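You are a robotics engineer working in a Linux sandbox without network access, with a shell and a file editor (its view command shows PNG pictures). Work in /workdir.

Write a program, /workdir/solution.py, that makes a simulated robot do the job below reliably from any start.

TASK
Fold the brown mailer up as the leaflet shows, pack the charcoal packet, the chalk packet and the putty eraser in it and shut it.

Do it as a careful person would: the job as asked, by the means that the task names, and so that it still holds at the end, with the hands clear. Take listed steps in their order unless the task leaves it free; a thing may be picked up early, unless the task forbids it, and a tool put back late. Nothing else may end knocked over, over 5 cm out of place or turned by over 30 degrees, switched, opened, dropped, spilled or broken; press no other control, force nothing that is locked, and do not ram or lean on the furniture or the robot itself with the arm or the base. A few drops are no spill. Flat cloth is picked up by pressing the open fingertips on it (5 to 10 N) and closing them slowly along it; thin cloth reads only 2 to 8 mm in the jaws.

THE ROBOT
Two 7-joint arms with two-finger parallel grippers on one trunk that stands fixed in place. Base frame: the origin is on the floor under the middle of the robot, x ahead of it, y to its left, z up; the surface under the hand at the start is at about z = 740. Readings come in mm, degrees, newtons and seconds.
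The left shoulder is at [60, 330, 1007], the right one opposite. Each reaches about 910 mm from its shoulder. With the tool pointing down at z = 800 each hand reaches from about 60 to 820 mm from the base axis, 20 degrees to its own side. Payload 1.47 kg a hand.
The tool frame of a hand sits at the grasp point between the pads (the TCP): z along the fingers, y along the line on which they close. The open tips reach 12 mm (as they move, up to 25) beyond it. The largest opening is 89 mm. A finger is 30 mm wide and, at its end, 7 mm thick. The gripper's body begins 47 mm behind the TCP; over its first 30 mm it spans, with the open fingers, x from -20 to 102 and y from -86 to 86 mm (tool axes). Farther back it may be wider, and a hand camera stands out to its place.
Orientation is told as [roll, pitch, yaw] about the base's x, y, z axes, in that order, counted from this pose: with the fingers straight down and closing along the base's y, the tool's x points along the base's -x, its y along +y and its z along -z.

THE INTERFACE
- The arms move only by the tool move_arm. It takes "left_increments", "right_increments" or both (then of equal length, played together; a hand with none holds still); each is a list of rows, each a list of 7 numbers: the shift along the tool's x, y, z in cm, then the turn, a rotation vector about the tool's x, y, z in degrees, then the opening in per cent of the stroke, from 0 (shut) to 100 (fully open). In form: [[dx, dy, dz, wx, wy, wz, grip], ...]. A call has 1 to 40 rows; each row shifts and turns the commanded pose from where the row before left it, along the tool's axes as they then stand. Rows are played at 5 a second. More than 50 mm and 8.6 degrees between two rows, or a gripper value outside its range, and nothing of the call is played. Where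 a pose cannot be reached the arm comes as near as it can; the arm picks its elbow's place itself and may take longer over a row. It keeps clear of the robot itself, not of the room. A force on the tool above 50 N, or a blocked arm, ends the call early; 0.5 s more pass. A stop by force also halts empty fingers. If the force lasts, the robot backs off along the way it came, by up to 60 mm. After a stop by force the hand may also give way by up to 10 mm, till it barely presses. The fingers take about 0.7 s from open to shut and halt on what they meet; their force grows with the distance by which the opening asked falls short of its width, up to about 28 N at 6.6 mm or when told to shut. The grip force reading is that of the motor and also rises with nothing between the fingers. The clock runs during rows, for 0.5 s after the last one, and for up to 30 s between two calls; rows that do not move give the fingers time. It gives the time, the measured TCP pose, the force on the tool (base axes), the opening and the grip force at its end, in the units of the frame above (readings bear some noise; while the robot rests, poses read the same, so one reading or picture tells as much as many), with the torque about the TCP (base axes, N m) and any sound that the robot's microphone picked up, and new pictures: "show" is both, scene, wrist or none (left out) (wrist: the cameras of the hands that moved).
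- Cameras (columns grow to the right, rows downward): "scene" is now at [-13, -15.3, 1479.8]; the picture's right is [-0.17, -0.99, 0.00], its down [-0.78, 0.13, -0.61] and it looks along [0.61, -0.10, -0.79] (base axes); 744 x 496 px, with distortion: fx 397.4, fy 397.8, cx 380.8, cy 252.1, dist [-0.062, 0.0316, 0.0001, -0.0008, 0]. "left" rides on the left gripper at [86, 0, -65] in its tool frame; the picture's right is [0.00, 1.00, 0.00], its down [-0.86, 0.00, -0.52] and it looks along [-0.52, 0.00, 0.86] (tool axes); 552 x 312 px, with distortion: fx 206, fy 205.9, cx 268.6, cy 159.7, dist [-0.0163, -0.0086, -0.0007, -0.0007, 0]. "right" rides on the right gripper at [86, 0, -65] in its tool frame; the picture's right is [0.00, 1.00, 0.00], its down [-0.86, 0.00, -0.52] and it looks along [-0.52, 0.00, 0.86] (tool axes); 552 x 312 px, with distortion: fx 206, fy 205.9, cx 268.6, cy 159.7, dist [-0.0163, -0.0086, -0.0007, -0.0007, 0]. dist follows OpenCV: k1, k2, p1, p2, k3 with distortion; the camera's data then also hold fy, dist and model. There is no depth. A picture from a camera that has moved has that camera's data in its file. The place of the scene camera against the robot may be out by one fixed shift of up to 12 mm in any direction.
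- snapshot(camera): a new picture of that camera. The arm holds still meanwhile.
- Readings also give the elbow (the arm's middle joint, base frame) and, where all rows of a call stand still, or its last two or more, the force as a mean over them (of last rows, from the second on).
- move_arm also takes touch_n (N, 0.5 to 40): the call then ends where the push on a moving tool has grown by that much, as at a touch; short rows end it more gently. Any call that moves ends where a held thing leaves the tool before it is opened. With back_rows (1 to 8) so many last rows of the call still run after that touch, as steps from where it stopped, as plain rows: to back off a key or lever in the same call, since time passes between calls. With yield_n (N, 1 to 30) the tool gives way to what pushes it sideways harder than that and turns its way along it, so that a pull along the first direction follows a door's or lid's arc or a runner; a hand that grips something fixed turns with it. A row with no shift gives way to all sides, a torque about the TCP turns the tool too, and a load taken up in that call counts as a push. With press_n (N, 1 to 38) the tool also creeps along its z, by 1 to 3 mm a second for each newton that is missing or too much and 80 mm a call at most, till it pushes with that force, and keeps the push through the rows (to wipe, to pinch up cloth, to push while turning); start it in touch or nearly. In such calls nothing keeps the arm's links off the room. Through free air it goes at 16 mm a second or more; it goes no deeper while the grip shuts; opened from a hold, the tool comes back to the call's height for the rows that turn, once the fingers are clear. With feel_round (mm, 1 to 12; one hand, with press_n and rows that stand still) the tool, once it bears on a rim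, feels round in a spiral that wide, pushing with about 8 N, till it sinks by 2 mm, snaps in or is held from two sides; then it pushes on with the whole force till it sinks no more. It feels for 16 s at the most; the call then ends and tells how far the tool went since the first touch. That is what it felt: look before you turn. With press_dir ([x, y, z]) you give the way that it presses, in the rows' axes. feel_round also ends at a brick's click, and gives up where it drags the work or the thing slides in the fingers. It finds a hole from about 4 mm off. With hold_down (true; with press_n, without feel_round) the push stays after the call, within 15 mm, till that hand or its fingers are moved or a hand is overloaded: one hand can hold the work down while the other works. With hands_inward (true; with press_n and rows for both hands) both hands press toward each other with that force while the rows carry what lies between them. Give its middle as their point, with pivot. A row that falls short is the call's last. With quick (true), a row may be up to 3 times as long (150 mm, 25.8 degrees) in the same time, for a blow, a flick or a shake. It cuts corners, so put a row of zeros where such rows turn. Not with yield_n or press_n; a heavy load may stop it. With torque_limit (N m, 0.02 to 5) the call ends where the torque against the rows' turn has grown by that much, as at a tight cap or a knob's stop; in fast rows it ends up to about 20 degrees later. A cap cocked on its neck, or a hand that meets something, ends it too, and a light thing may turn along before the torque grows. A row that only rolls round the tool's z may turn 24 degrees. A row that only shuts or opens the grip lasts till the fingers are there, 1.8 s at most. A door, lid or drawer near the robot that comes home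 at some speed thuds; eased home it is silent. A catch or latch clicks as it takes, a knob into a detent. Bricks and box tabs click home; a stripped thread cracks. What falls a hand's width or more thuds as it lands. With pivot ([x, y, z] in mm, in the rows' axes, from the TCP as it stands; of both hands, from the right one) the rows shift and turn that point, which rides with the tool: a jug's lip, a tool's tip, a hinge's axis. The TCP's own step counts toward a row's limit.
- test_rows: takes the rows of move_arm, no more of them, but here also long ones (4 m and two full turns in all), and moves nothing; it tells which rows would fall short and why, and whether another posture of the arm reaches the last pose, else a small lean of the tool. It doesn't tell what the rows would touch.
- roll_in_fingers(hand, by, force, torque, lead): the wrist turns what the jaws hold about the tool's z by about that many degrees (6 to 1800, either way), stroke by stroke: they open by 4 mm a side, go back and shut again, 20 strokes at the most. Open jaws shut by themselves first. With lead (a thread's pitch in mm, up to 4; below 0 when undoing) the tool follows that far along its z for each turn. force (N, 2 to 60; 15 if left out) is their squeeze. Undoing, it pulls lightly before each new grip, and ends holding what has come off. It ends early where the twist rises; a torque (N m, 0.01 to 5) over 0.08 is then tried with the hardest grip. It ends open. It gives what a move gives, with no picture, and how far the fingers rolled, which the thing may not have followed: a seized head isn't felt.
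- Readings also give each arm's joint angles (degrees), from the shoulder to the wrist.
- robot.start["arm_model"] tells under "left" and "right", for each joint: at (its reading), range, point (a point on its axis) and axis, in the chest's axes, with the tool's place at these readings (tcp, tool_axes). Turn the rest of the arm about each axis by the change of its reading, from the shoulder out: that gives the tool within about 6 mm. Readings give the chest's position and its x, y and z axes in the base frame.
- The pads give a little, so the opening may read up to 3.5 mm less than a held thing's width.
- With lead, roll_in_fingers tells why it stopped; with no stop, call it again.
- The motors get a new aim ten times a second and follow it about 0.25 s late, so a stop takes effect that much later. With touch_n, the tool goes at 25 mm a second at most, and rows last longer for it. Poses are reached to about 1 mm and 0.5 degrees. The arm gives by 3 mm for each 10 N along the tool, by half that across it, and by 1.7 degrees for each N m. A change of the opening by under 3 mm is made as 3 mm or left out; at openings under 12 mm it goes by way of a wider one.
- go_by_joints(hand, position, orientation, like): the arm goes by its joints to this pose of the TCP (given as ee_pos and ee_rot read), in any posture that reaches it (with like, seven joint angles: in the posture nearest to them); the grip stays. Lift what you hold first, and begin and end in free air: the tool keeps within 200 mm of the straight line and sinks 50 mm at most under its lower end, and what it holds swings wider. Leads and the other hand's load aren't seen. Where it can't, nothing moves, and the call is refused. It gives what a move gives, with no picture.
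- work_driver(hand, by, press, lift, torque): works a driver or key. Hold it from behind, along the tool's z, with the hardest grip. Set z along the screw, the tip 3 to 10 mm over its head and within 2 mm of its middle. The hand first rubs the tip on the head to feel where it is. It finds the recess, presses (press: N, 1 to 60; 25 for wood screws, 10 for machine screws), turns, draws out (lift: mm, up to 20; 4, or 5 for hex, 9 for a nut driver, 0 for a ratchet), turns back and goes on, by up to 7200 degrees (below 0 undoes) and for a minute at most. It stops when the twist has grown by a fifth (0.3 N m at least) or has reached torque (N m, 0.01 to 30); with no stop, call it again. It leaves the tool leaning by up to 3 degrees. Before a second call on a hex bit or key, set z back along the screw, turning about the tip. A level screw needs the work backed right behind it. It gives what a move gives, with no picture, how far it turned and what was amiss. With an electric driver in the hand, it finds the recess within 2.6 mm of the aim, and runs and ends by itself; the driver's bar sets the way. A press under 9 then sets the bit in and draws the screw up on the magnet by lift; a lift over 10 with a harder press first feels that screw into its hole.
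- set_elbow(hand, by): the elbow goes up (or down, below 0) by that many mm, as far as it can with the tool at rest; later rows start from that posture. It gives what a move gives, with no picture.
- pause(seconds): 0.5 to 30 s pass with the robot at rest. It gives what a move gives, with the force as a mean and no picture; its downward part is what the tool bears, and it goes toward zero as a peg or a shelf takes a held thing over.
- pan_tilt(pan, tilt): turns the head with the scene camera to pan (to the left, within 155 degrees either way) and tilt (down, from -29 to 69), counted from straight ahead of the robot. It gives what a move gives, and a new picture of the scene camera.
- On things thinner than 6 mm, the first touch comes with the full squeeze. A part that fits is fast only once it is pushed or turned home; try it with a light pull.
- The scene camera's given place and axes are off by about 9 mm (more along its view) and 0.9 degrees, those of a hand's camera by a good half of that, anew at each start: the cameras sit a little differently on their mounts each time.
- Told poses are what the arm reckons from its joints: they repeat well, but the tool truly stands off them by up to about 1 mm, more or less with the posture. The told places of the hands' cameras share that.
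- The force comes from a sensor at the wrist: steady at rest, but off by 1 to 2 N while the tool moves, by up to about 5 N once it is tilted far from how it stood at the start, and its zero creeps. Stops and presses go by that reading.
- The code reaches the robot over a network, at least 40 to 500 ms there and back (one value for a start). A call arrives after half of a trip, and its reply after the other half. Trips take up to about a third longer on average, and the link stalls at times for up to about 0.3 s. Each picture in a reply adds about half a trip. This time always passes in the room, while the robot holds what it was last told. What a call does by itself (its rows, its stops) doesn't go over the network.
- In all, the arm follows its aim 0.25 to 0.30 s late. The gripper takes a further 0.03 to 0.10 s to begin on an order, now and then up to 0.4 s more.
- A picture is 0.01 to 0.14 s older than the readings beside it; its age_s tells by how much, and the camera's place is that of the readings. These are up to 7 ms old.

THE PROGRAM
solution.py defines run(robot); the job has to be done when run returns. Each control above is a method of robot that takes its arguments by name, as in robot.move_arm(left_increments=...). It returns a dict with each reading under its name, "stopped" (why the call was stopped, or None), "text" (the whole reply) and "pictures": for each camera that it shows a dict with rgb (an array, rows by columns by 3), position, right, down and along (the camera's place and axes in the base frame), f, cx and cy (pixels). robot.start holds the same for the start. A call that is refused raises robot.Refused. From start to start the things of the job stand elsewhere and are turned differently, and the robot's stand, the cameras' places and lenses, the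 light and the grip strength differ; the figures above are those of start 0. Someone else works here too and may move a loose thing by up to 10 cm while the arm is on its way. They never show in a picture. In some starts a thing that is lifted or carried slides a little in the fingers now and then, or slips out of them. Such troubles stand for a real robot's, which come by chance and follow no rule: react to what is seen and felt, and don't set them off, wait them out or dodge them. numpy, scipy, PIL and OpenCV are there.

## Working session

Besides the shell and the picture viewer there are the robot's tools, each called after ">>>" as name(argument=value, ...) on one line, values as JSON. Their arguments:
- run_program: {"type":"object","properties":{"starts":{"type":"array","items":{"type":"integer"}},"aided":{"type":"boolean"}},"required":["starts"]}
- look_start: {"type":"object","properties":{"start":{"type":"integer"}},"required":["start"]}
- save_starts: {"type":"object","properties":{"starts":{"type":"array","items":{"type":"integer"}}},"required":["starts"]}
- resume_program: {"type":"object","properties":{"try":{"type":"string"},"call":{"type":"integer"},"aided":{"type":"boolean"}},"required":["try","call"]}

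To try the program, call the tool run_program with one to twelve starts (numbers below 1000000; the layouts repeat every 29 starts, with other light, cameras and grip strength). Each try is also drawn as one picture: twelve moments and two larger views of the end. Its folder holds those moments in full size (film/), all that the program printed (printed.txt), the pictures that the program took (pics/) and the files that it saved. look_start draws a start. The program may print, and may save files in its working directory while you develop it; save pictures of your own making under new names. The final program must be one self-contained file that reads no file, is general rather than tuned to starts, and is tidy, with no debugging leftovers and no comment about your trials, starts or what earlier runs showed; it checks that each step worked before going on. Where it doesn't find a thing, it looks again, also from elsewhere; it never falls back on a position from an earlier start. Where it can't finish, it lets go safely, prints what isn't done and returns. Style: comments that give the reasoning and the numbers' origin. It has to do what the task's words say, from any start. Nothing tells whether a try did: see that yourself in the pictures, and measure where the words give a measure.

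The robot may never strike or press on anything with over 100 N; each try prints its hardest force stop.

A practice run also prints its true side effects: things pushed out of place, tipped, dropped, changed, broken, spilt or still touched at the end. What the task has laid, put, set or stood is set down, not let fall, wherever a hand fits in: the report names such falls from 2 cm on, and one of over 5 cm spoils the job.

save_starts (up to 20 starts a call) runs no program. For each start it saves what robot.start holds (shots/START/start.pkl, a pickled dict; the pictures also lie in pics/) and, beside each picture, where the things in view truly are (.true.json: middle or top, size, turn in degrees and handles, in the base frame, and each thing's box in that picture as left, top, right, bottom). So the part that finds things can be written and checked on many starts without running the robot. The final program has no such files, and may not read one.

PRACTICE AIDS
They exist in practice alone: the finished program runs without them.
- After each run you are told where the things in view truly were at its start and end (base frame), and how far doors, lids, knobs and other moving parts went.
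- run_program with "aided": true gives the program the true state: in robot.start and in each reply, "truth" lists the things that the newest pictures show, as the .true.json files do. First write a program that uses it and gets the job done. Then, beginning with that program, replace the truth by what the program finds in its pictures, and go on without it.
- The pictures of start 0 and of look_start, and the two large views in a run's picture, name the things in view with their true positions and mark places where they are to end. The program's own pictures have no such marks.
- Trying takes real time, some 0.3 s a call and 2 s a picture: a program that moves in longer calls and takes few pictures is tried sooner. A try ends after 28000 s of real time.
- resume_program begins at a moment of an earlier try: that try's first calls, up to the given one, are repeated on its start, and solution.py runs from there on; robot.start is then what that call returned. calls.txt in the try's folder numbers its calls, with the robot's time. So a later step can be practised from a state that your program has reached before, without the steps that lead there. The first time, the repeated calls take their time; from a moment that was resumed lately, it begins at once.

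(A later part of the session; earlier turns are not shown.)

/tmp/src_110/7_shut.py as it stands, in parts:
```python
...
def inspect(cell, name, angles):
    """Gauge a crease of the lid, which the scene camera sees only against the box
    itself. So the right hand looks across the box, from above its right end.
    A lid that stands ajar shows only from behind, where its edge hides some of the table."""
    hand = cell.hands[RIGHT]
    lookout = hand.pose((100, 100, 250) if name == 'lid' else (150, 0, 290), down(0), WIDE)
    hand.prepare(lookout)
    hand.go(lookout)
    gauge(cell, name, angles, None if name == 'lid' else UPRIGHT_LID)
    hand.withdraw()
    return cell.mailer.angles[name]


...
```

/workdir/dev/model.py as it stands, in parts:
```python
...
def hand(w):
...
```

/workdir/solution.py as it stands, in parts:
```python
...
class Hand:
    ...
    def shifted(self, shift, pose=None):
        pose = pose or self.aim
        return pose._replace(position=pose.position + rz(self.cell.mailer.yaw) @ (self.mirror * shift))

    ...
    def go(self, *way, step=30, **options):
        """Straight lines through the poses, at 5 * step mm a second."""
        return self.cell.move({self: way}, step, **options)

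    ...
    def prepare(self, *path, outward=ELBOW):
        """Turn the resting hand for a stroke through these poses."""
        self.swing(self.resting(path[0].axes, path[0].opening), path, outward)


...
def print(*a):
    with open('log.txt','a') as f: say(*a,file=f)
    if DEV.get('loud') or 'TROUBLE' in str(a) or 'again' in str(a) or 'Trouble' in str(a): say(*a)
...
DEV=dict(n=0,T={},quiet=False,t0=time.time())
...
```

```bash
cd /workdir; cat src/5_fold.py
```

```text
# ---------------------------------------------------------- folding the box up
#
# A crease springs back to about 0.6 of the angle it was bent to, and a little
# less far if it is held there. So each is bent well past square, and held.

WALLS = {'front': 2, 'back': 2}  # how unsure the two long walls are once they stand
UPRIGHT_LID = {'lid': 4}


def holding(hand, spot, axes, opening=0.):
    """The poses over, near and on a spot (u, v) at which the hand holds the card down."""
    corner = abs(axes[2, 0]) * 12 + abs(axes[2, 1]) * (opening / 2 + 5)  # how far it hangs below the tip
    return [hand.pose((*spot, CARD + corner + height), axes, opening) for height in (110, 25, 1)]


def hold(hand, poses, newtons):
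    hand.go(*poses)
    hand.press(newtons)
    if hand.force()[2] < newtons / 2:
        raise Trouble(f'the {hand.name} hand does not bear on the card')


def check_wall(cell, wall):
    """A long wall should rest near 78 degrees; the ears draw it upright later."""
    gauge(cell, wall, (78, 45, 15))
    look(cell, {'front': 8, 'back': 8})
    if cell.mailer.angles[wall] < 62:
        raise Trouble(f'the {wall} wall does not stay up')


def raise_front_edge(cell, worker, holder, back_hold):
    """Nothing gets under card that lies flat. So one pad is pushed against the front
    wall's edge and lifts it by friction, until the crease keeps a gap of 14 mm or more."""
    def pad(v, w):
        return worker.pose((30, v, w), rx(4) @ down(0), WIDE, (0, WIDE / 2, 0))

    # Bent by 11 mm, finger and arm push with about 10 N.
    for push in (11, 13, 9, 15, 11):
        worker.go(pad(-135, 120), pad(-135, 50))
        holder.go(back_hold()[0])
        look(cell, {'front': 8})
        worker.go(pad(-133, 6), pad(-132, 3), step=10)
        worker.go(pad(-132, -4), step=1.5, touch_n=2)
        floor = min(worker.tip()[2] - 3.6, 2)  # the tips' middle is 3.1 mm above the pad's corner
        hold(holder, back_hold()[1:], 32)
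        radius = 72.8 - push
        arc = [pad(-HALF_DEPTH - (radius - 0.08 * a) * np.cos(np.radians(a)),
                   floor + (radius - 0.08 * a) * np.sin(np.radians(a)) + 0.08 * a) for a in range(0, 51, 5)]
        worker.go(pad(-130, floor), *arc, step=4)
        worker.sync()
        worker.go(worker.shifted((0, -45, 0)))
        worker.sync()
        cell.mailer.angles['front'] = 15
        look(cell, {'front': 15})
        if cell.mailer.angles['front'] > 11:
            return
        holder.release()
    raise Trouble('the front wall does not come off the table')


def fold_front_wall(cell):
    worker, holder = cell.hands[RIGHT], cell.hands[LEFT]

    def back_hold():
        return holding(holder, (-26, 80), lean(15, 40, 180))

    def base_hold():
        return holding(holder, (-10, 34), lean(20, 45, 180))

    def finger(tip, tilt=30):
        """Close to the robot, the tilted wrist would meet the trunk, or, within about 215 mm of it,
        the left shoulder. It then swings out to the right as well, in the finger's own plane,
        with the finger's lower corner as high as before."""
        from_shoulder = np.linalg.norm(cell.mailer.to_base((*FRONT_WRIST, 0))[:2] - SHOULDERS[LEFT])
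        aside = max(np.interp(cell.mailer.origin[0], (345, 385), (24, 0)),
                    np.interp(from_shoulder, (195, 250), (24, 0))) * np.interp(tilt, (8, 30), (0, 1))
        return worker.pose(tip, rx(tilt) @ ry(aside) @ down(0), 0, (0, -6, 13 * np.tan(np.radians(aside))))

    def under():
        return [finger((30, -135, 30)), finger((30, -130, 8)), finger((30, -108, 8))]

    def rocked(angle):
        hinge = np.array([0, HALF_DEPTH, CARD / 2])
        return finger(hinge + rx(-angle) @ (on({'front': 35}, 'front', 30, -106.5) - hinge), 30 - angle / 3)

    def folded(angle):
        return finger(on({'front': angle}, 'front', 30, -106.5), np.interp(angle, (20, 130), (30, 8)))

    holder.prepare(*back_hold(), *base_hold())
    worker.prepare(finger((30, -90, 120), 4), finger((30, -90, 5), 4),
                   *under(), rocked(45), folded(30), folded(132))
    if cell.mailer.angles.get('back', 0) < 11:
        raise_front_edge(cell, worker, holder, back_hold)
        worker.go(worker.pose((30, -90, 110), rx(15) @ down(0), WIDE), finger((30, -135, 110), 15), step=15)
        # With the back wall held, lifting the front wall rocks the base up. That bends the
        # back crease, so that the tuck later stands off the table and a finger gets under it.
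        worker.go(*under(), step=15)
        worker.go(*map(rocked, range(0, 46, 5)), *map(rocked, range(40, 4, -5)), finger((30, -140, 30)), step=10)
        holder.release()
        cell.mailer.angles.update(front=22, back=17)
    hold(holder, base_hold(), 25)
    look(cell, {'front': 10, 'back': 10})
    if cell.mailer.angles['back'] < 11:
        raise Trouble('the back crease has not taken a bend')
    # Past 132 degrees the ears would jam on the side flaps; the arm gives by the other 4.
    worker.go(*under(), step=15)
    worker.go(*map(folded, range(32, 137, 8)), step=8)
    cell.wait(25)
    worker.go(*map(folded, range(128, 50, -12)), step=12)
    worker.go(worker.shifted((0, -15, 60)), worker.shifted((100, 0, 140)))
    check_wall(cell, 'front')
    holder.release()
    holder.withdraw((80, 0, 100))
    worker.withdraw()


def fold_back_wall(cell):
    """A finger goes under the tuck from the left and swings it over, with the lid and the back wall."""
    worker, holder = cell.hands[LEFT], cell.hands[RIGHT]

    def flap_hold():
        """The lid outweighs the base and rocks it up, so it takes two fingers, one near
        each edge of the side flap (98 mm wide), to lay the base flat."""
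        return holding(holder, (190, 3), lean(0, 20, 0), 60)

    def under():
        return [worker.pose(tip, lean(0, 55, 180)) for tip in ((150, 255, 130), (110, 255, 16), (62, 255, 16))]

    def folded(angle, u=58):
        """As the tuck comes over toward the robot, the wrist trails behind, clear of the shoulder."""
        azimuth = np.interp(angle, (70, 130), (0, 25))
        return worker.pose(on({'back': angle}, 'tuck', u, 248, -8), lean(azimuth, 55, azimuth + 180))

    holder.prepare(*flap_hold())
    worker.prepare(*under(), *map(folded, (50, 80, 110, 140)))
    hold(holder, flap_hold(), 28)
    look(cell, {'front': 2, 'back': 4})
    worker.go(*under(), step=20)
    worker.go(*map(folded, range(13, 139, 5)), step=20)
    cell.wait(25)
    # A little further out, or the finger's link would rub on the tuck and drag it back.
    worker.go(*(folded(angle, 63) for angle in range(130, 69, -10)), step=25)
    worker.withdraw((120, 0, 0))
    check_wall(cell, 'back')
    holder.release()
    holder.withdraw((0, 0, 60))


def make_room(cell):
    """With the lid off the table, the mailer can go where both arms reach best."""
    outline = outline_of(cell.mailer)
    behind = [(u, v) for u in range(-200, 201, 40) for v in (90, 150, 210)]  # for the hands at the lid
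    target = cell.room.best_place((445, 120), outline, [*outline, *behind], [(-90, -140)])
    slide(cell, target, 200, WALLS)


def fold_ears(cell, side):
    """The shut fingers come from outside the wall and sweep each ear round to 140 degrees.
    Their places are u and the distance in from the wall. The back ear goes first,
    since its stroke would push a folded front ear out again."""
    hand = cell.hands[side]
    for wall, height, axes, way_in, sweep, way_out in (
            ('back', 27, rx(20) @ ry(45) @ down(-60), [(200, 0, 120), (185, -32, 20), (128, -30, 0)],
             [(126, -10), (122, 12), (108, 30), (85, 36), (68, 32)],
             [(85, 36, 0), (110, 32, 0), (165, 32, 20), (200, 32, 100)]),
            ('front', 45, ry(10) @ down(0), [(150, -30, 100), (130, -25, 0)],
             [(128, -8), (126, 15), (115, 30), (95, 36), (72, 29)],
             [(90, 34, 0), (115, 34, 0), (150, 34, 30), (170, 34, 100)])):
        if cell.mailer.angles.get((wall + ' ear', side), 0) >= 82:
            continue

        def at(u, inward, lift=0):
            v = (HALF_DEPTH + height) * (1 if wall == 'back' else -1)
            return hand.pose(on(cell.mailer.angles, wall, u, v, CARD / 2 + inward) + UP * lift, axes)

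        hand.prepare(*(at(*place) for place in way_in + sweep))
        hand.go(at(*way_in[0]))
        look(cell, WALLS)
        hand.go(*(at(*place) for place in way_in))
        hand.go(*(at(*place) for place in sweep), step=10)
        cell.wait(8)
        hand.go(*(at(*place) for place in way_out), step=12)
        hand.withdraw()
        heading = cell.mailer.yaw
        if gauge(cell, (wall + ' ear', side), (82, 40, 0)) < 82:
            raise Trouble(f'the {hand.name} {wall} ear does not stay folded')
        if abs(cell.mailer.yaw - heading) > 6:  # a box that is well held turns by 1 degree
            raise Trouble(f'the box has given way instead of the {hand.name} {wall} ear')


def at_ears(hand, u, w, opening, tilt=14):
    """Astride both folded ears of one side, leaning clear of the wing. The pads cover
    5 mm or more of each ear's tip, at about 12 mm from their ends."""
    return hand.pose((u, -1.4, w + 11.6), rx(tilt) @ down(-90), opening, (0, 0, -12))


def draw_walls(cell, hand, goal, w, tilt=14):
    """Pinch the ears with the fingertips at w and push them down. That holds the box, and draws
    the long walls toward the goal angle, by one degree for each mm.

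    The lid keeps the back wall 2 degrees behind the front wall. The pinch
    makes up for that as it rolls back from a larger tilt, by a third of the roll."""
    hand.go(at_ears(hand, 96, w, 36, tilt), step=15)
    hand.go(*(at_ears(hand, 90, w, opening, tilt) for opening in (12, 0, 0)), step=3)
    if not 1 < hand.grip(0) < 8:
        raise Trouble('the fingers have missed the ears')
    hand.go(*(at_ears(hand, 90, w, 0, angle) for angle in np.linspace(tilt, 14, 4)))
    for _ in range(6):
        look(cell, {'front': 2, 'back': 6})
        back = cell.mailer.angles['back']  # the lid shows it well; the front wall has little silhouette
        if back > goal - 1.2:
            if cell.mailer.angles['front'] < back - 6:
                raise Trouble('the front ear has slipped out of the fingers')
            return
        drop = min(0.85 * (goal - back), 10)  # a little short, so as not to overshoot
        level = hand.tip()[2] - drop
        for _ in range(8):  # the creases yield at about 17 N, and the arm gives by 8 mm before that
            if hand.tip()[2] > level + 0.5 and hand.force()[2] < 30:
                hand.go(hand.shifted((0, 0, min(level - hand.tip()[2], -1.5))), step=3)
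        # The pads keep the angle by friction; left under load, the ears would creep on.
        hand.go(hand.shifted((0, 0, 0.3 * max(hand.force()[2] - 3, 0))), step=3)
        cell.mailer.angles.update(back=back + drop, front=cell.mailer.angles['front'] + drop)
    raise Trouble('the ears do not draw the long walls upright')


def pinch_ears(cell, hand):
    hand.prepare(at_ears(hand, 110, 150, 36), at_ears(hand, 96, 25, 36, 20), at_ears(hand, 90, 5, 0))
    hand.go(at_ears(hand, 110, 150, 36))
    cell.mailer.angles.update(front=70, back=70)  # pushing the ears has splayed the walls
    look(cell, WALLS)
    hand.go(at_ears(hand, 96, 100, 36), step=15)
    draw_walls(cell, hand, 82, 25)  # any further, and the palm would bear on the front ear


def square_walls(cell, hand):
    """The side wall's top folds over the ears only if the long walls stand at 85 degrees or more,
    and beyond 90 they are in the inner wall's way. That takes a new pinch, from where they rest."""
    hand.grip(36)
    hand.sync()
    hand.go(at_ears(hand, 96, 21, 36, 20), step=5)
    cell.mailer.angles.update(front=79, back=78)
    look(cell, WALLS)
    draw_walls(cell, hand, 87.7, 21, 20)


def fold_side_wall(cell, side):
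    """Stand the outer wall up and roll the inner one over the ears, until its tab clicks
    into the base. The other hand has hold of the box."""
    hand, holder = cell.hands[side], cell.hands[-side]

    def flap(outer, top, inner, along):
        return on({('outer', 1): outer, ('top', 1): top, ('inner', 1): inner}, ('inner', 1), 173 + along, 2)

    def finger(tip):
        return hand.pose(tip, rx(15) @ ry(45) @ down(-90), 0, (0, 6, 0))

    def rolled(angle, along, tilt, outside):
        """One pad on the inner wall, which has turned by this angle; the other at u = outside."""
        top = min(angle - 10, 90)  # the narrow top has to fold first, or the tab lands beside its slot
        tip = flap(90, top, angle - top, along)
        opening = max(0, (outside - tip[0]) / np.cos(np.radians(tilt)))
        return hand.pose(tip, rx(15) @ ry(tilt) @ down(-90), opening, (0, opening / 2, 0))

    def raising():
        return [finger(flap(outer, 4, 4, along)) for outer, along in ((40, 52), (60, 50), (80, 33), (90, 25))]

    def rolling():
        return [rolled(*place) for place in (
            (6, 25, 45, 126), (30, 25, 45, 113), (50, 25, 45, 103), (65, 26, 42, 97), (80, 28, 38, 96),
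            (100, 33, 28, 96), (120, 40, 18, 96), (135, 46, 10, 96), (150, 50, 3, 96), (160, 54, 0, 96))]

    def astride(w, opening):
        """The outer pad on the wall's outer face at u = 94.7. The double wall is 9.2 thick."""
        return hand.pose((94.7 - max(opening, 9.2) / 2, 2, w), rx(15) @ down(-90), opening)

    def carry(mover, *way, **options):
        mover.go(*way, holding=True, **options)
        if not holder.pinches():
            raise Trouble('the box has slipped out of the fingers')

    # The left wrist ends close to its shoulder. With that elbow outward the last joint
    # would meet its stop, and with it on top the shoulder's first and third axes line up.
    hand.prepare(finger((280, 0, 100)), finger((222, 0, 48)), *raising(), *rolling()[::3], astride(12, 10),
                 outward=-ELBOW if side == LEFT else ELBOW)
    hand.go(finger((280, 0, 100)), finger((275, 0, 48)), step=15)
    # The holder lifts the whole box, so that a finger can get under the flap.
    # Should the box slide in its fingers, it meets the table early, hence the touch.
    carry(holder, holder.shifted((0, 0, 70)), step=10)
    carry(hand, finger((222, 0, 48)), step=15)
    carry(holder, holder.shifted((0, 0, -70)), step=5, touch_n=12)
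    hand.go(finger((222, 0, 14)), step=10)
    cell.mailer.angles.update({('outer', side): 11, ('top', side): 5, ('inner', side): 5})
    look(cell, {**WALLS, ('outer', side): 5, ('inner', side): 5})
    if not is_locked(cell, -side):
        square_walls(cell, holder)
    hand.go(*raising(), step=10)
    hand.go(*rolling()[:6], step=4)
    clicks = cell.clicks
    # Squeezed, the tab scrapes along the base up to its slot; eased, it drops in. It catches
    # at the latest when the palm has pressed the top flat, which takes 10 to 20 N.
    for newtons in (20, 26, 32):
        hand.go(*rolling()[6:], step=4)
        hand.go(*(astride(23, opening) for opening in (20, 12, 0, 0)), step=2)
        hand.go(*[astride(23, 9.5)] * 4)
        hand.go(astride(-12, 9.5), step=2, touch_n=newtons)
        hand.go(astride(23, 9.5), astride(23, 24), step=3)
        if cell.clicks > clicks:
            break
        hand.go(*rolling()[:4:-1], step=4)
    else:
        raise Trouble(f'the {hand.name} side wall does not lock')
    cell.mailer.angles.update({('outer', side): 90, ('top', side): 88, ('inner', side): 92,
                               ('front ear', side): 90, ('back ear', side): 90, 'front': 90, 'back': 89})


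def fold_left_ears(cell):
    holder = cell.hands[RIGHT]

    def base_hold():
        return holding(holder, (30, 0), lean(0, 35, 180))

    holder.prepare(*base_hold())
    holder.go(holder.shifted((60, 0, 20), base_hold()[0]))
    look(cell, WALLS)
    hold(holder, base_hold(), 30)
    fold_ears(cell, LEFT)
    holder.release()
    holder.withdraw((40, 0, 60), (120, 0, 150))


def pinch_side_wall(cell, hand, v, w, tilt):
    """Hold the box by a finished side wall, with the fingertips at (v, w), leaning forward."""
    axes = rx(tilt) @ down(-90)

    def at(back, opening):
        return hand.pose((90.3, v, w) - axes[:, 2] * back, axes, opening)

    hand.prepare(at(200 - w, 24), at(0, 0))
    hand.go(at(200 - w, 24))
    look(cell, UPRIGHT_LID)
    hand.go(at(200 - w, 24), at(0, 24), step=15)
    if not 6 < hand.grip(0) < 13:
        raise Trouble(f'the {hand.name} hand has missed the side wall')


def leave_wall(hand):
    hand.grip(24)
    hand.withdraw((0, -20, 110 - hand.tip()[2]), (120, -20, 170 - hand.tip()[2]))  # before the wing


def is_locked(cell, side):
    return cell.mailer.angles.get(('inner', side), 0) >= 90


def fold_right_end(cell):
    if not is_locked(cell, RIGHT):
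        pinch_ears(cell, cell.hands[LEFT])
        fold_ears(cell, RIGHT)
        fold_side_wall(cell, RIGHT)
        for hand in cell.hands.values():
            leave_wall(hand)


def fold_left_end(cell):
    if not is_locked(cell, LEFT):
        pinch_side_wall(cell, cell.hands[RIGHT], 2, 23, 15)
        fold_side_wall(cell, LEFT)
        for hand in cell.hands.values():
            leave_wall(hand)
    hand = cell.hands[LEFT]
    hand.swing(hand.resting(TOOL_DOWN, WIDE))  # its elbow out of the scene camera's view again
```

```bash
cd /workdir; cat src/4_survey.py; tail -60 dev/hook.py
```

```text
# ---------------------------------------------- finding and placing the mailer

TABLE = 740.  # the stated height of the table
SHOULDERS = {LEFT: (60, 330), RIGHT: (60, -330)}  # as stated
FRONT_WRIST = (30, -225)  # (u, v) of the right wrist while a finger is under the front wall
# How far a camera may sit off its stated place (mm) and axes (degrees), as stated.
UNSURE = {'scene': (12, 0.7), 'right': (4, 0.5), 'left': (4, 0.5)}


def mismatch(view, mailer):
    """The share of the mailer's silhouette in which the picture shows table.
    A hand in the way does not count, as it is not green."""
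    inside = cv2.erode(view.silhouette(mailer), disc(2)) > 0
    return view.table[inside].mean() if inside.any() else 0.


def agrees(fit, views):
    return fit.count >= 40 and fit.spread < 0.8 and mismatch(views[0], fit.mailers[0]) < 0.04


def look(cell, creases=None, cameras=('scene', 'right', 'left')):
    """Bring the mailer's place up to date, and these creases (name: how unsure)."""
    for _ in range(3):
        views = [cell.view(camera) for camera in cameras]
        fit = fit_mailers([(cell.mailer, views)], creases)
        if not agrees(fit, views):
            # Somebody may have moved it, by up to 10 cm.
            guess = search_mailer(views[0], cell.mailer, 140, np.arange(-45, 46, 3))
            fit = fit_mailers([(guess, views)], creases)
        if agrees(fit, views):
            cell.mailer = fit.mailers[0]
            return fit
    raise Trouble('the mailer is not where or as it should be')


def gauge(cell, name, angles, creases=None):
    """Of these angles for a crease, the one at which the silhouettes hold most card and least
    table. Wood looks like card, so card counts only with bare table behind it. The first
    angle is the one aimed at; another has to be better by more than blur could make it."""
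    views = [cell.view(camera) for camera in ('scene', 'right', 'left')]
    evidence = [view.card * cell.room.is_bare(view.ground(TABLE)) - view.table for view in views]
    # The stroke may have shifted the mailer; the edges of its other panels tell by how much.
    cell.mailer.angles[name] = angles[0]
    cell.mailer = fit_mailers([(cell.mailer, views)], creases).mailers[0]

    def content(angle):
        trial = Mailer(cell.mailer.origin, cell.mailer.yaw, {**cell.mailer.angles, name: angle})
        pixels = sum((view.silhouette(trial) * score).sum() for view, score in zip(views, evidence))
        return pixels + 40 * (angle == angles[0])

    cell.mailer.angles[name] = max(angles, key=content)
    return cell.mailer.angles[name]


def find_blank(cell):
    """Search the table for the flat blank; turn the head further if it is not there."""
    for pan in (5, 30, -20):
        cell.call('pan_tilt', pan=pan, tilt=58)
        view = cell.view('scene')
        anywhere = Mailer((*(rz(pan) @ (430, 100, 0))[:2], TABLE), 0)
        guess = search_mailer(view, anywhere, 400, np.arange(0, 360, 4))
        view.error[:] = 0
        fit = fit_mailers([(guess, [view])], errors=[(view.error, UNSURE['scene'])])
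        if agrees(fit, [view]):
            cell.mailer = fit.mailers[0]
            cell.mailer.yaw = wrap(cell.mailer.yaw)
            return view
    raise Trouble('no flat mailer in sight')


def calibrate(cell):
    """Learn how the three cameras really sit, with the blank as the target: a
    hand camera's error turns with the hand, the blank does not. Gives the scene views."""
    x, y, z = cell.mailer.origin
    frame = Mailer((np.clip(x, 380, 470), np.clip(y, 60, 220), z), -90)
    views, scenes = [], []
    for tip, camera in (((135, 50, 150), 90), ((135, -30, 130), -90), ((190, -20, 190), 0)):
        for hand in cell.hands.values():
            hand.swing(hand.pose(tip, down(camera), WIDE, frame=frame))
        views += [cell.view(hand.name) for hand in cell.hands.values()]
        scenes.append(cell.view('scene'))
    for error in cell.errors.values():
        error[:] = 0
    # Until then the scene camera may be 35 mm out, so the hands' cameras go first.
    guess = search_mailer(views[-1], cell.mailer, 140, np.arange(-45, 46, 3))
    errors = [(cell.errors[camera], unsure) for camera, unsure in UNSURE.items()]
    guess = fit_mailers([(guess, views)], errors=errors[1:], reaches=(14, 10, 6, 3)).mailers[0]
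    fit = fit_mailers([(guess, views + scenes)], errors=errors, reaches=(14, 10, 6, 3, 2, 2))
    cell.mailer = fit.mailers[0]
    if fit.spread > 0.5 or max(mismatch(view, cell.mailer) for view in views + scenes) > 0.04:
        raise Trouble('the pictures of the blank do not agree')
    return scenes


class Room:
    """How far each place on the table is from its edge and from the things on it."""

    def __init__(self, views, mailer):
        self.chart = Chart((550, 150, mailer.origin[2]), np.array([450, 750]), 4)
        # Free is what any picture shows as table or blank; the arms moved in between.
        free = np.any([self.chart.warp(view, view.table | (view.silhouette(mailer) > 0)) > 0.5
                       for view in views], axis=0).astype(np.uint8)
        free = cv2.morphologyEx(free, cv2.MORPH_CLOSE, disc(2))
        green = np.any([self.chart.warp(view, view.table) > 0.5 for view in views], axis=0)
        green = cv2.morphologyEx(green.astype(np.uint8), cv2.MORPH_OPEN, disc(4))
        _, labels, stats, _ = cv2.connectedComponentsWithStats(green)
        top = (labels > 0) & (stats[labels, cv2.CC_STAT_AREA] > stats[1:, cv2.CC_STAT_AREA].max() / 5)
        top = fill(free.shape, [cv2.convexHull(cv2.findNonZero(top.astype(np.uint8)))[:, 0]])
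        things = cv2.morphologyEx(cv2.erode(top, disc(3)) & (1 - free), cv2.MORPH_OPEN, disc(3))
        self.from_edge, self.from_things = (self.depth(mask) for mask in (top, 1 - things))

    def depth(self, mask):
        inside, outside = (cv2.distanceTransform(m, cv2.DIST_L2, 5) for m in (mask, 1 - mask))
        return (inside - outside) * self.chart.pitch

    def is_bare(self, points):
        bare = np.minimum(self.from_edge, self.from_things) > 12
        return sample(bare, self.chart.cells(points).clip(-9, 9e3))

    @staticmethod
    def spots(places, points):
        """For each place (x, y, yaw) of the mailer, where these points (u, v) of it lie."""
        angles = np.radians(places[:, 2:])
        spots = places[:, :1] + 1j * places[:, 1:2] + np.exp(1j * angles) * (np.array(points) @ (1, 1j))
        return np.stack([spots.real, spots.imag], -1)

    def least(self, distances, places, points):
        columns, rows = np.round(self.chart.cells(self.spots(places, points))).astype(int).T
        return distances[rows.clip(0, len(distances) - 1), columns.clip(0, distances.shape[1] - 1)].min(0)

    def best_place(self, wish, on_table, clear, wrists):
        """The place nearest the wish (x, y) that has the points on_table on the table, the
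        points clear 15 mm from other things, and the wrists 195 mm from the left shoulder,
        which the arms keep away from. A missing mm weighs 10 of distance."""
        places = np.stack(np.meshgrid(np.arange(300, 560, 5.), np.arange(0, 340, 5.),
                                      np.arange(-110, -69, 5.)), -1).reshape(-1, 3)
        from_shoulder = np.linalg.norm(self.spots(places, wrists) - SHOULDERS[LEFT], axis=2).min(1)
        cost = (np.linalg.norm((places - (*wish, -90)) * (3, 1, 8), axis=1)
                + 10 * np.maximum(8 - self.least(self.from_edge, places, on_table), 0)
                + 10 * np.maximum(15 - self.least(self.from_things, places, clear), 0)
                + 10 * np.maximum(195 - from_shoulder, 0))
        return places[cost.argmin()]

    def route(self, start, end, outline):
        """Places from start to end, by the one detour that best keeps the outline off other things."""
        detours = np.stack(np.meshgrid(np.arange(-80, 81, 20.), np.arange(-80, 81, 20.),
                                       np.array([-0.4, 0, 0.4]) * (end - start)[2]), -1).reshape(-1, 3)
        share = np.linspace(0, 1, 9)[1:, None]
        routes = start + share * (end - start) + (1 - np.abs(2 * share - 1)) * detours[:, None]
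        gaps = self.least(self.from_things, routes.reshape(-1, 3), outline).reshape(len(routes), -1)
        cost = np.linalg.norm(detours, axis=1) + 5 * np.maximum(12 - gaps, 0).sum(1)
        return routes[cost.argmin()]


def outline_of(mailer):
    """The rim of the panels that lie flat, as points (u, v)."""
    points = mailer.from_base(edge_points(mailer, slice(None), EDGE_PLACE))
    return points[points[:, 2] < 25, :2][::3]


def slide(cell, target, spot, creases=None):
    """Drag the mailer to the target (x, y, yaw) under two fingertips, pressed on
    its side flaps at u = +-spot: they grip the card better than the table does.
    It lags behind them, hence several pulls; the strokes allow for what is left."""
    hands = cell.hands.values()
    # Close to the robot, an upright hand would fold its arm too tightly.
    axes = lean(90, np.interp(min(cell.mailer.origin[0], target[0]), (300, 420), (18, 0)), 180)

    def here():
        return np.array([*cell.mailer.origin[:2], cell.mailer.yaw])

    def over(hand, w, place=None):
        x, y, yaw = here() if place is None else place
        return hand.pose((spot, 0, w), axes, frame=Mailer((x, y, cell.mailer.origin[2]), yaw))

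    def arrived():
        return np.linalg.norm((here() - target) * (1, 1, 3)) < 10

    if arrived():
        return
    for hand in hands:
        hand.prepare(over(hand, 110), over(hand, CARD), over(hand, CARD, target), over(hand, 110, target))
    cell.move({hand: [over(hand, 110), over(hand, 50)] for hand in hands})
    look(cell, creases)
    for _ in range(4):
        route = cell.room.route(here(), target, outline_of(cell.mailer))
        cell.move({hand: [over(hand, 50), over(hand, CARD + 3)] for hand in hands}, 10)
        cell.move({hand: [hand.aim] * 6 for hand in hands}, press_n=8)
        cell.move({hand: [over(hand, hand.tip()[2], place) for place in route] for hand in hands},
                  8, press_n=8)
        cell.mailer.origin[:2], cell.mailer.yaw = target[:2], target[2]
        cell.move({hand: [over(hand, 50)] for hand in hands}, 10)
        look(cell, creases)
        for hand in hands:
            hand.sync()
        if arrived():
            break
    for hand in hands:
        hand.withdraw((0, 0, 60))


def survey(cell):
    """Clear the view, find the blank, calibrate on it and lay it square to the robot."""
    for hand in cell.hands.values():
        hand.swing(Pose(np.array([380., 60 - 480 * hand.side, TABLE + 260]), down(0), WIDE))
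    scenes = [find_blank(cell), *calibrate(cell)]
    cell.room = Room(scenes, cell.mailer)
    outline = outline_of(cell.mailer)
    # A fingertip has to stand before the front wall, and a hand has to pass behind the tuck.
    target = cell.room.best_place((450, 120), [*outline, (30, -142)],
                                  [*outline, *((u, 305) for u in range(-200, 81, 40))], [FRONT_WRIST])
    slide(cell, target, 130)


Hand.grip=grip
ALL=('survey','front','back','room','ears','right','left','chalk','eraser','charcoal','tuck','lwing','rwing','lid')
_swing=Hand.swing
def swing(self,pose,path=(),*o):
    a=np.radians(self.reading('joint angles')); _swing(self,pose,path,*o); b=np.radians(self.reading('joint angles'))
    if not self.cell.room: return
    m=self.cell.mailer; P=edge_points(m,slice(None),EDGE_PLACE); best=1e9
    for t in np.linspace(0,1,30):
        p,R,J,_=self.chain.forward(a+t*(b-a)); pts=np.array([(0,45,12),(0,-45,12),(0,0,24),(100,0,-70),(0,80,-55),(0,-80,-55),(-55,0,-90)])@R.T+p
        if p[2]<min(self.chain.forward(a)[0][2],self.chain.forward(b)[0][2])-55: return
        best=min(best,np.linalg.norm(pts[:,None]-P,axis=2).min(),np.linalg.norm(J[3:,None]-P,axis=2).min()-50)
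    if best<70: print(f"[{DEV['n']}] swing {self.name[0]} clearance {best:.0f} dq{np.degrees(b-a)}")
Hand.swing=swing
_look2=look
def look(cell,*a,**k):
    m=cell.mailer.copy(); fit=_look2(cell,*a,**k); d=m.from_base(cell.mailer.origin)[:2]; y=wrap(cell.mailer.yaw-m.yaw)
    if np.hypot(*d)>5 or abs(y)>2.5: print(f'      MOVED {d} {y:.1f}')
    return fit
def dropper(cell,good,u):
    "pick the good up and let it fall in passing at this u"
    hand=cell.hands[RIGHT]; look(cell); o=pick_up(cell,good,find_good(cell,good,True),9)
    try:
        hand.go(holding_at(good,o,28),holding_at(good,aloft(cell,good,230,37)),step=25,holding=True)
        hand.go(holding_at(good,aloft(cell,good,230)),holding_at(good,aloft(cell,good,u)),step=25,holding=True)
        hand.grip(good.size[1]+8)
    except Trouble as e: print('real slip',e)
    hand.sync(); hand.go(rise(hand)); leave_box(hand); goods(cell,f'dropped {good.name} at {u}')
def goods(cell,tag):
    cell.view('scene'); cell.view('right'); m=truth_mailer() or cell.mailer
    say(f"[{DEV['n']}]",tag,*[f"{g.name[:5]}{m.from_base(t['centre'])} y{wrap(t['yaw']-m.yaw,180):.0f} t{t['tilt']}" for g in GOODS for t in [DEV['T'].get(g.name)] if t],'box',cell.mailer.from_base(m.origin)[:2])
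_drag=nudge
def nudge(cell,good,block,goal):
    say('drag from',cell.mailer.from_base(block.centre),'to',goal); _drag(cell,good,block,goal); h=cell.hands[RIGHT]; goods(cell,f'dragged tip{h.tip()} F{h.force()}')
_postures=Hand.postures
def postures(self,path,*o):
    r=_postures(self,path,*o)
    if not r or r[0][0]>8: print(f"[{DEV['n']}] STRAIN {self.name[0]} {r[0][0] if r else -1:.0f}",' < '.join(f.name for f in traceback.extract_stack()[-3:-7:-1]))
    return r
Hand.postures=postures
def loadx(robot,run,n,**angles):
    "resume a final-build try: calibration from its pictures, mailer from the truth"
    if 'arm_model' not in robot.start: robot.start['arm_model']=pickle.load(open('/workdir/shots/27/start.pkl','rb'))['arm_model']
    cell=Cell(Spy(robot)); d=pickle.load(open(f'/workdir/runs/{run}/state_x.pkl','rb')); DEV['n']=n
    cell.errors=d['errors']; cell.room=Room.__new__(Room); vars(cell.room).update(d['room']); c=Chart.__new__(Chart); vars(c).update(d['room']['chart']); cell.room.chart=c
    cell.view('scene'); cell.mailer=truth_mailer(); cell.mailer.origin[2]=d['mailer'][0][2]
    return cell
def show(cell,tag):
    cell.view('scene'); t=truth_mailer(); m=DEV['T']['brown mailer']
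    log(cell,f"{tag} z{m['centre'][2]:.1f} t{m.get('tilt')} w{[round(float(h.reading('grip_width')),1) for h in cell.hands.values()]}",*cell.hands.values())
_move=Cell.move
def move(self,ways,*a,**k):
    if DEV.get('probe') and self.room and k.get('exact',True) and 'press_n' not in k and any(np.linalg.norm(w[-1].position-h.aim.position)>3 or len(w)>6 for h,w in ways.items()):
        for d in ((-13,10,0),(-13,-10,0),(13,10,0)):
            W={h:[p._replace(position=p.position+d) for p in w][:40] for h,w in ways.items()}
            try: t=self.robot.r.test_rows(**{f'{h.name}_increments':h.rows(w,[1]*len(w)) for h,w in W.items()})['text']
            except self.robot.Refused: continue
            if 'short by' in t or 'out of reach' in t or OKTEXT not in t:
                print(f"[{DEV['n']}] MARGIN {d[:2]}",' < '.join(f'{f.name}:{f.lineno}' for f in traceback.extract_stack()[-3:-6:-1]),t[:200].replace('\n',' '))
    return _move(self,ways,*a,**k)
Cell.move=move
```

```bash
cd /workdir; python3 - <<'E'
p='src/7_shut.py'; s=open(p).read()
old="""    hand.prepare(lookout)
    hand.go(lookout)
"""
new="""    hand.prepare(hand.shifted((40, 0, 0), lookout))
    hand.go(lookout, exact=False)  # near the end of its reach; a few mm short, it sees as much
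"""
assert s.count(old)==1
open(p,'w').write(s.replace(old,new))
E
./b.sh final; grep -c "DEV\|pickle\|open(" solution.py; awk 'length>115' solution.py | wc -l; wc -l solution.py; cp solution.py /tmp/final_115.py; rm -rf /tmp/src_115; cp -r src /tmp/src_115; python3 -c "print([n%29 for n in [4075, 4114, 4124, 4170, 4193, 4212, 4253, 4266, 4300, 4333, 4362, 4392]])"; python3 -m pyflakes solution.py 2>&1 | head
```

```text
0
0
1820 solution.py
[15, 25, 6, 23, 17, 7, 19, 3, 8, 12, 12, 13]
python3.13: No module named pyflakes
```

>>> run_program(starts=[4075,4114,4124,4170,4193,4212,4253,4266,4300,4333,4351,4392], aided=false)

```text
start 4075: the program ran to its end; ended at 989 s after 549 calls; force stops 0; side effects: none; picture: runs/115_start4075/film.png
truly, at the start (base frame, mm): brown mailer middle [439.0, 296.0, 741.0], turned -55.0 degrees; charcoal packet middle [581.0, -252.0, 757.0], turned -157.0 degrees; brown mailer inside top [442.0, 299.0, 743.0], turned -55.0 degrees; chalk packet middle [552.0, -171.0, 757.0], turned -161.0 degrees; putty eraser middle [525.0, -94.0, 757.0], turned -164.0 degrees; goods board middle [553.0, -175.0, 750.0], turned -161.0 degrees; brown mailer right front ear middle [434.0, 154.0, 741.0], turned to -0.0 degrees (shut 90.0, open 0.0); brown mailer front wall middle [367.0, 246.0, 741.0], turned to 0.0 degrees (shut 90.0, open 0.0); brown mailer right outer wall middle [514.0, 191.0, 741.0], turned to -0.0 degrees (shut 90.0, open 0.0); brown mailer right wall top middle [537.0, 158.0, 741.0], turned to 0.0 degrees (shut 90.0, open 0.0); brown mailer right inner wall middle [560.0, 126.0, 741.0], turned to 0.0 degrees (shut 90.0, open 0.0); brown mailer right back ear middle [575.0, 255.0, 741.0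], turned to 0.0 degrees (shut 90.0, open 0.0); brown mailer back wall middle [511.0, 348.0, 741.0], turned to -0.0 degrees (shut 90.0, open 0.0); brown mailer left front ear middle [303.0, 338.0, 741.0], turned to -0.0 degrees (shut 90.0, open 0.0); brown mailer left outer wall middle [364.0, 402.0, 741.0], turned to -0.0 degrees (shut 90.0, open 0.0); brown mailer left back ear middle [444.0, 438.0, 741.0], turned to 0.0 degrees (shut 90.0, open 0.0)
truly, at the end (base frame, mm): brown mailer right wall top middle [408.0, 48.0, 815.0], turned to 89.3 degrees (shut 90.0, open 0.0); brown mailer left wall top middle [385.0, 227.0, 814.0], turned to 92.3 degrees (shut 90.0, open 0.0); brown mailer right outer wall middle [408.0, 45.0, 778.0], turned to 89.6 degrees (shut 90.0, open 0.0); brown mailer left outer wall middle [385.0, 230.0, 778.0], turned to 89.6 degrees (shut 90.0, open 0.0); brown mailer left inner wall middle [386.0, 223.0, 779.0], turned to 87.1 degrees (shut 90.0, open 0.0); brown mailer lid middle [397.0, 138.0, 812.0], turned to 91.5 degrees (shut 90.0, open 0.0); goods board middle [554.0, -175.0, 750.0], turned -161.0 degrees; brown mailer front wall middle [345.0, 131.0, 778.0], turned to 89.3 degrees (shut 90.0, open 0.0); brown mailer back wall middle [447.0, 144.0, 778.0], turned to 91.0 degrees (shut 90.0, open 0.0)
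truly, parts that move: brown mailer right front ear turns from 90 (shut) to 0 (open) degrees: -0 at the start, -0.5 to 143.8 on the way, 89.5 at the end; brown mailer front wall turns from 90 (shut) to 0 (open) degrees: 0 at the start, 0 to 134.5 on the way, 89.3 at the end; brown mailer right outer wall turns from 90 (shut) to 0 (open) degrees: -0 at the start, -0.1 to 90.2 on the way, 89.6 at the end; brown mailer right wall top turns from 90 (shut) to 0 (open) degrees: 0 at the start, -0.3 to 98.7 on the way, 89.3 at the end; brown mailer right inner wall turns from 90 (shut) to 0 (open) degrees: 0 at the start, 0 to 109.3 on the way, 90.1 at the end; brown mailer right back ear turns from 90 (shut) to 0 (open) degrees: 0 at the start, -1.1 to 136.5 on the way, 89.4 at the end; brown mailer back wall turns from 90 (shut) to 0 (open) degrees: -0 at the start, -0 to 91.1 on the way, 91 at the end; brown mailer left front ear turns from 90 (shut) to 0 (open) degrees: -0 at the start, -0.5 to 140.3 on the way, 89.5 at the end
The mailer is folded, packed and shut.

start 4114: the program ran to its end; ended at 1138 s after 533 calls; force stops 0; side effects: none; picture: runs/115_start4114/film.png
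truly, at the start (base frame, mm): brown mailer middle [437.0, 282.0, 741.0], turned -56.0 degrees; charcoal packet middle [633.0, -225.0, 757.0], turned -134.0 degrees; brown mailer inside top [440.0, 284.0, 743.0], turned -56.0 degrees; chalk packet middle [575.0, -161.0, 757.0], turned -138.0 degrees; putty eraser middle [520.0, -100.0, 757.0], turned -141.0 degrees; brown mailer back wall middle [510.0, 330.0, 741.0], turned to -0.0 degrees (shut 90.0, open 0.0); brown mailer front wall middle [364.0, 233.0, 741.0], turned to -0.0 degrees (shut 90.0, open 0.0); brown mailer right outer wall middle [509.0, 173.0, 741.0], turned to -0.0 degrees (shut 90.0, open 0.0); brown mailer right back ear middle [571.0, 236.0, 741.0], turned to 0.0 degrees (shut 90.0, open 0.0); brown mailer left outer wall middle [365.0, 390.0, 741.0], turned to -0.0 degrees (shut 90.0, open 0.0); brown mailer left back ear middle [446.0, 423.0, 741.0], turned to 0.0 degrees (shut 90.0, open 0.0); brown mailer right front ear middle [427.0, 140.0, 741.0], turned to -0.0 degrees (shut 90.0, open 0.0); brown mailer left front ear middle [302.0, 328.0, 741.0], turned to -0.0 degrees (shut 90.0, open 0.0); brown mailer lid middle [582.0, 378.0, 741.0], turned to -0.0 degrees (shut 90.0, open 0.0); brown mailer right wall top middle [531.0, 140.0, 741.0], turned to 0.0 degrees (shut 90.0, open 0.0); brown mailer left wall top middle [343.0, 423.0, 741.0], turned to 0.0 degrees (shut 90.0, open 0.0)
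truly, at the end (base frame, mm): brown mailer right wall top middle [431.0, 116.0, 815.0], turned to 88.3 degrees (shut 90.0, open 0.0); brown mailer left wall top middle [432.0, 297.0, 814.0], turned to 92.0 degrees (shut 90.0, open 0.0); brown mailer right outer wall middle [431.0, 113.0, 778.0], turned to 89.6 degrees (shut 90.0, open 0.0); brown mailer right lid wing middle [434.0, 126.0, 786.0], turned to 94.4 degrees (shut 90.0, open 0.0); brown mailer left outer wall middle [432.0, 300.0, 778.0], turned to 89.6 degrees (shut 90.0, open 0.0); brown mailer left inner wall middle [432.0, 293.0, 779.0], turned to 87.5 degrees (shut 90.0, open 0.0); brown mailer lid middle [432.0, 206.0, 812.0], turned to 91.5 degrees (shut 90.0, open 0.0); brown mailer front wall middle [380.0, 207.0, 778.0], turned to 89.3 degrees (shut 90.0, open 0.0); goods board middle [578.0, -164.0, 750.0], turned -138.0 degrees
truly, parts that move: brown mailer back wall turns from 90 (shut) to 0 (open) degrees: -0 at the start, -0 to 91.1 on the way, 91 at the end; brown mailer front wall turns from 90 (shut) to 0 (open) degrees: -0 at the start, -0 to 132.9 on the way, 89.3 at the end; brown mailer right outer wall turns from 90 (shut) to 0 (open) degrees: -0 at the start, -0 to 90.2 on the way, 89.6 at the end; brown mailer right back ear turns from 90 (shut) to 0 (open) degrees: 0 at the start, -4.6 to 138.3 on the way, 89.5 at the end; brown mailer left outer wall turns from 90 (shut) to 0 (open) degrees: -0 at the start, -0 to 90 on the way, 89.6 at the end; brown mailer left back ear turns from 90 (shut) to 0 (open) degrees: 0 at the start, -1.1 to 137.1 on the way, 89.5 at the end; brown mailer right front ear turns from 90 (shut) to 0 (open) degrees: -0 at the start, -0 to 145.2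 on the way, 89.5 at the end; brown mailer left front ear turns from 90 (shut) to 0 (open) degrees: -0 at the start, -0 to 140.2 on the way, 89.5 at the end
The mailer is folded, packed and shut.

start 4124: the program ran to its end; ended at 999 s after 539 calls; force stops 0; side effects: none; picture: runs/115_start4124/film.png
truly, at the start (base frame, mm): brown mailer middle [393.0, 208.0, 741.0], turned -116.0 degrees; charcoal packet middle [521.0, -223.0, 757.0], turned -178.0 degrees; brown mailer inside top [396.0, 206.0, 743.0], turned -116.0 degrees; chalk packet middle [523.0, -137.0, 757.0], turned 178.0 degrees; putty eraser middle [525.0, -55.0, 757.0], turned 175.0 degrees; goods board middle [523.0, -141.0, 750.0], turned 179.0 degrees; brown mailer back wall middle [472.0, 168.0, 741.0], turned to -0.0 degrees (shut 90.0, open 0.0); brown mailer left back ear middle [520.0, 270.0, 741.0], turned to 0.0 degrees (shut 90.0, open 0.0); brown mailer left outer wall middle [450.0, 324.0, 741.0], turned to -0.0 degrees (shut 90.0, open 0.0); brown mailer lid middle [549.0, 130.0, 741.0], turned to -0.0 degrees (shut 90.0, open 0.0); brown mailer right back ear middle [420.0, 68.0, 741.0], turned to 0.0 degrees (shut 90.0, open 0.0); brown mailer front wall middle [314.0, 247.0, 741.0], turned to -0.0 degrees (shut 90.0, open 0.0); brown mailer left lid wing middle [596.0, 228.0, 741.0], turned to 0.0 degrees (shut 90.0, open 0.0); brown mailer right lid wing middle [500.0, 33.0, 741.0], turned to 0.0 degrees (shut 90.0, open 0.0); brown mailer left wall top middle [468.0, 360.0, 741.0], turned to 0.0 degrees (shut 90.0, open 0.0); brown mailer right outer wall middle [335.0, 91.0, 741.0], turned to -0.0 degrees (shut 90.0, open 0.0)
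truly, at the end (base frame, mm): brown mailer right wall top middle [436.0, 157.0, 815.0], turned to 87.9 degrees (shut 90.0, open 0.0); brown mailer left wall top middle [433.0, 338.0, 814.0], turned to 92.8 degrees (shut 90.0, open 0.0); brown mailer right outer wall middle [436.0, 154.0, 778.0], turned to 89.6 degrees (shut 90.0, open 0.0); brown mailer right lid wing middle [438.0, 168.0, 786.0], turned to 95.0 degrees (shut 90.0, open 0.0); brown mailer left outer wall middle [433.0, 341.0, 778.0], turned to 89.6 degrees (shut 90.0, open 0.0); brown mailer left inner wall middle [433.0, 334.0, 779.0], turned to 86.7 degrees (shut 90.0, open 0.0); brown mailer lid middle [435.0, 247.0, 812.0], turned to 91.5 degrees (shut 90.0, open 0.0); goods board middle [523.0, -141.0, 750.0], turned 179.0 degrees; brown mailer front wall middle [382.0, 247.0, 778.0], turned to 89.3 degrees (shut 90.0, open 0.0); brown mailer back wall middle [485.0, 248.0, 778.0], turned to 91.0 degrees (shut 90.0, open 0.0)
truly, parts that move: brown mailer back wall turns from 90 (shut) to 0 (open) degrees: -0 at the start, -0 to 91.1 on the way, 91 at the end; brown mailer left back ear turns from 90 (shut) to 0 (open) degrees: 0 at the start, -1.2 to 137.6 on the way, 89.5 at the end; brown mailer left outer wall turns from 90 (shut) to 0 (open) degrees: -0 at the start, -0 to 90.3 on the way, 89.6 at the end; brown mailer lid turns from 90 (shut) to 0 (open) degrees: -0 at the start, -2.5 to 91.5 on the way, 91.5 at the end; brown mailer right back ear turns from 90 (shut) to 0 (open) degrees: 0 at the start, -3.7 to 136.8 on the way, 89.5 at the end; brown mailer front wall turns from 90 (shut) to 0 (open) degrees: -0 at the start, -0 to 133.4 on the way, 89.3 at the end; brown mailer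 left lid wing turns from 90 (shut) to 0 (open) degrees: 0 at the start, -6.4 to 157 on the way, 93.5 at the end; brown mailer right lid wing turns from 90 (shut) to 0 (open) degrees: 0 at the start, 0 to 159.4 on the way, 95 at the end
The mailer is folded, packed and shut.

start 4170: the program ran to its end; ended at 1203 s after 568 calls; force stops 3, the hardest at 52 N; side effects: none; picture: runs/115_start4170/film.png
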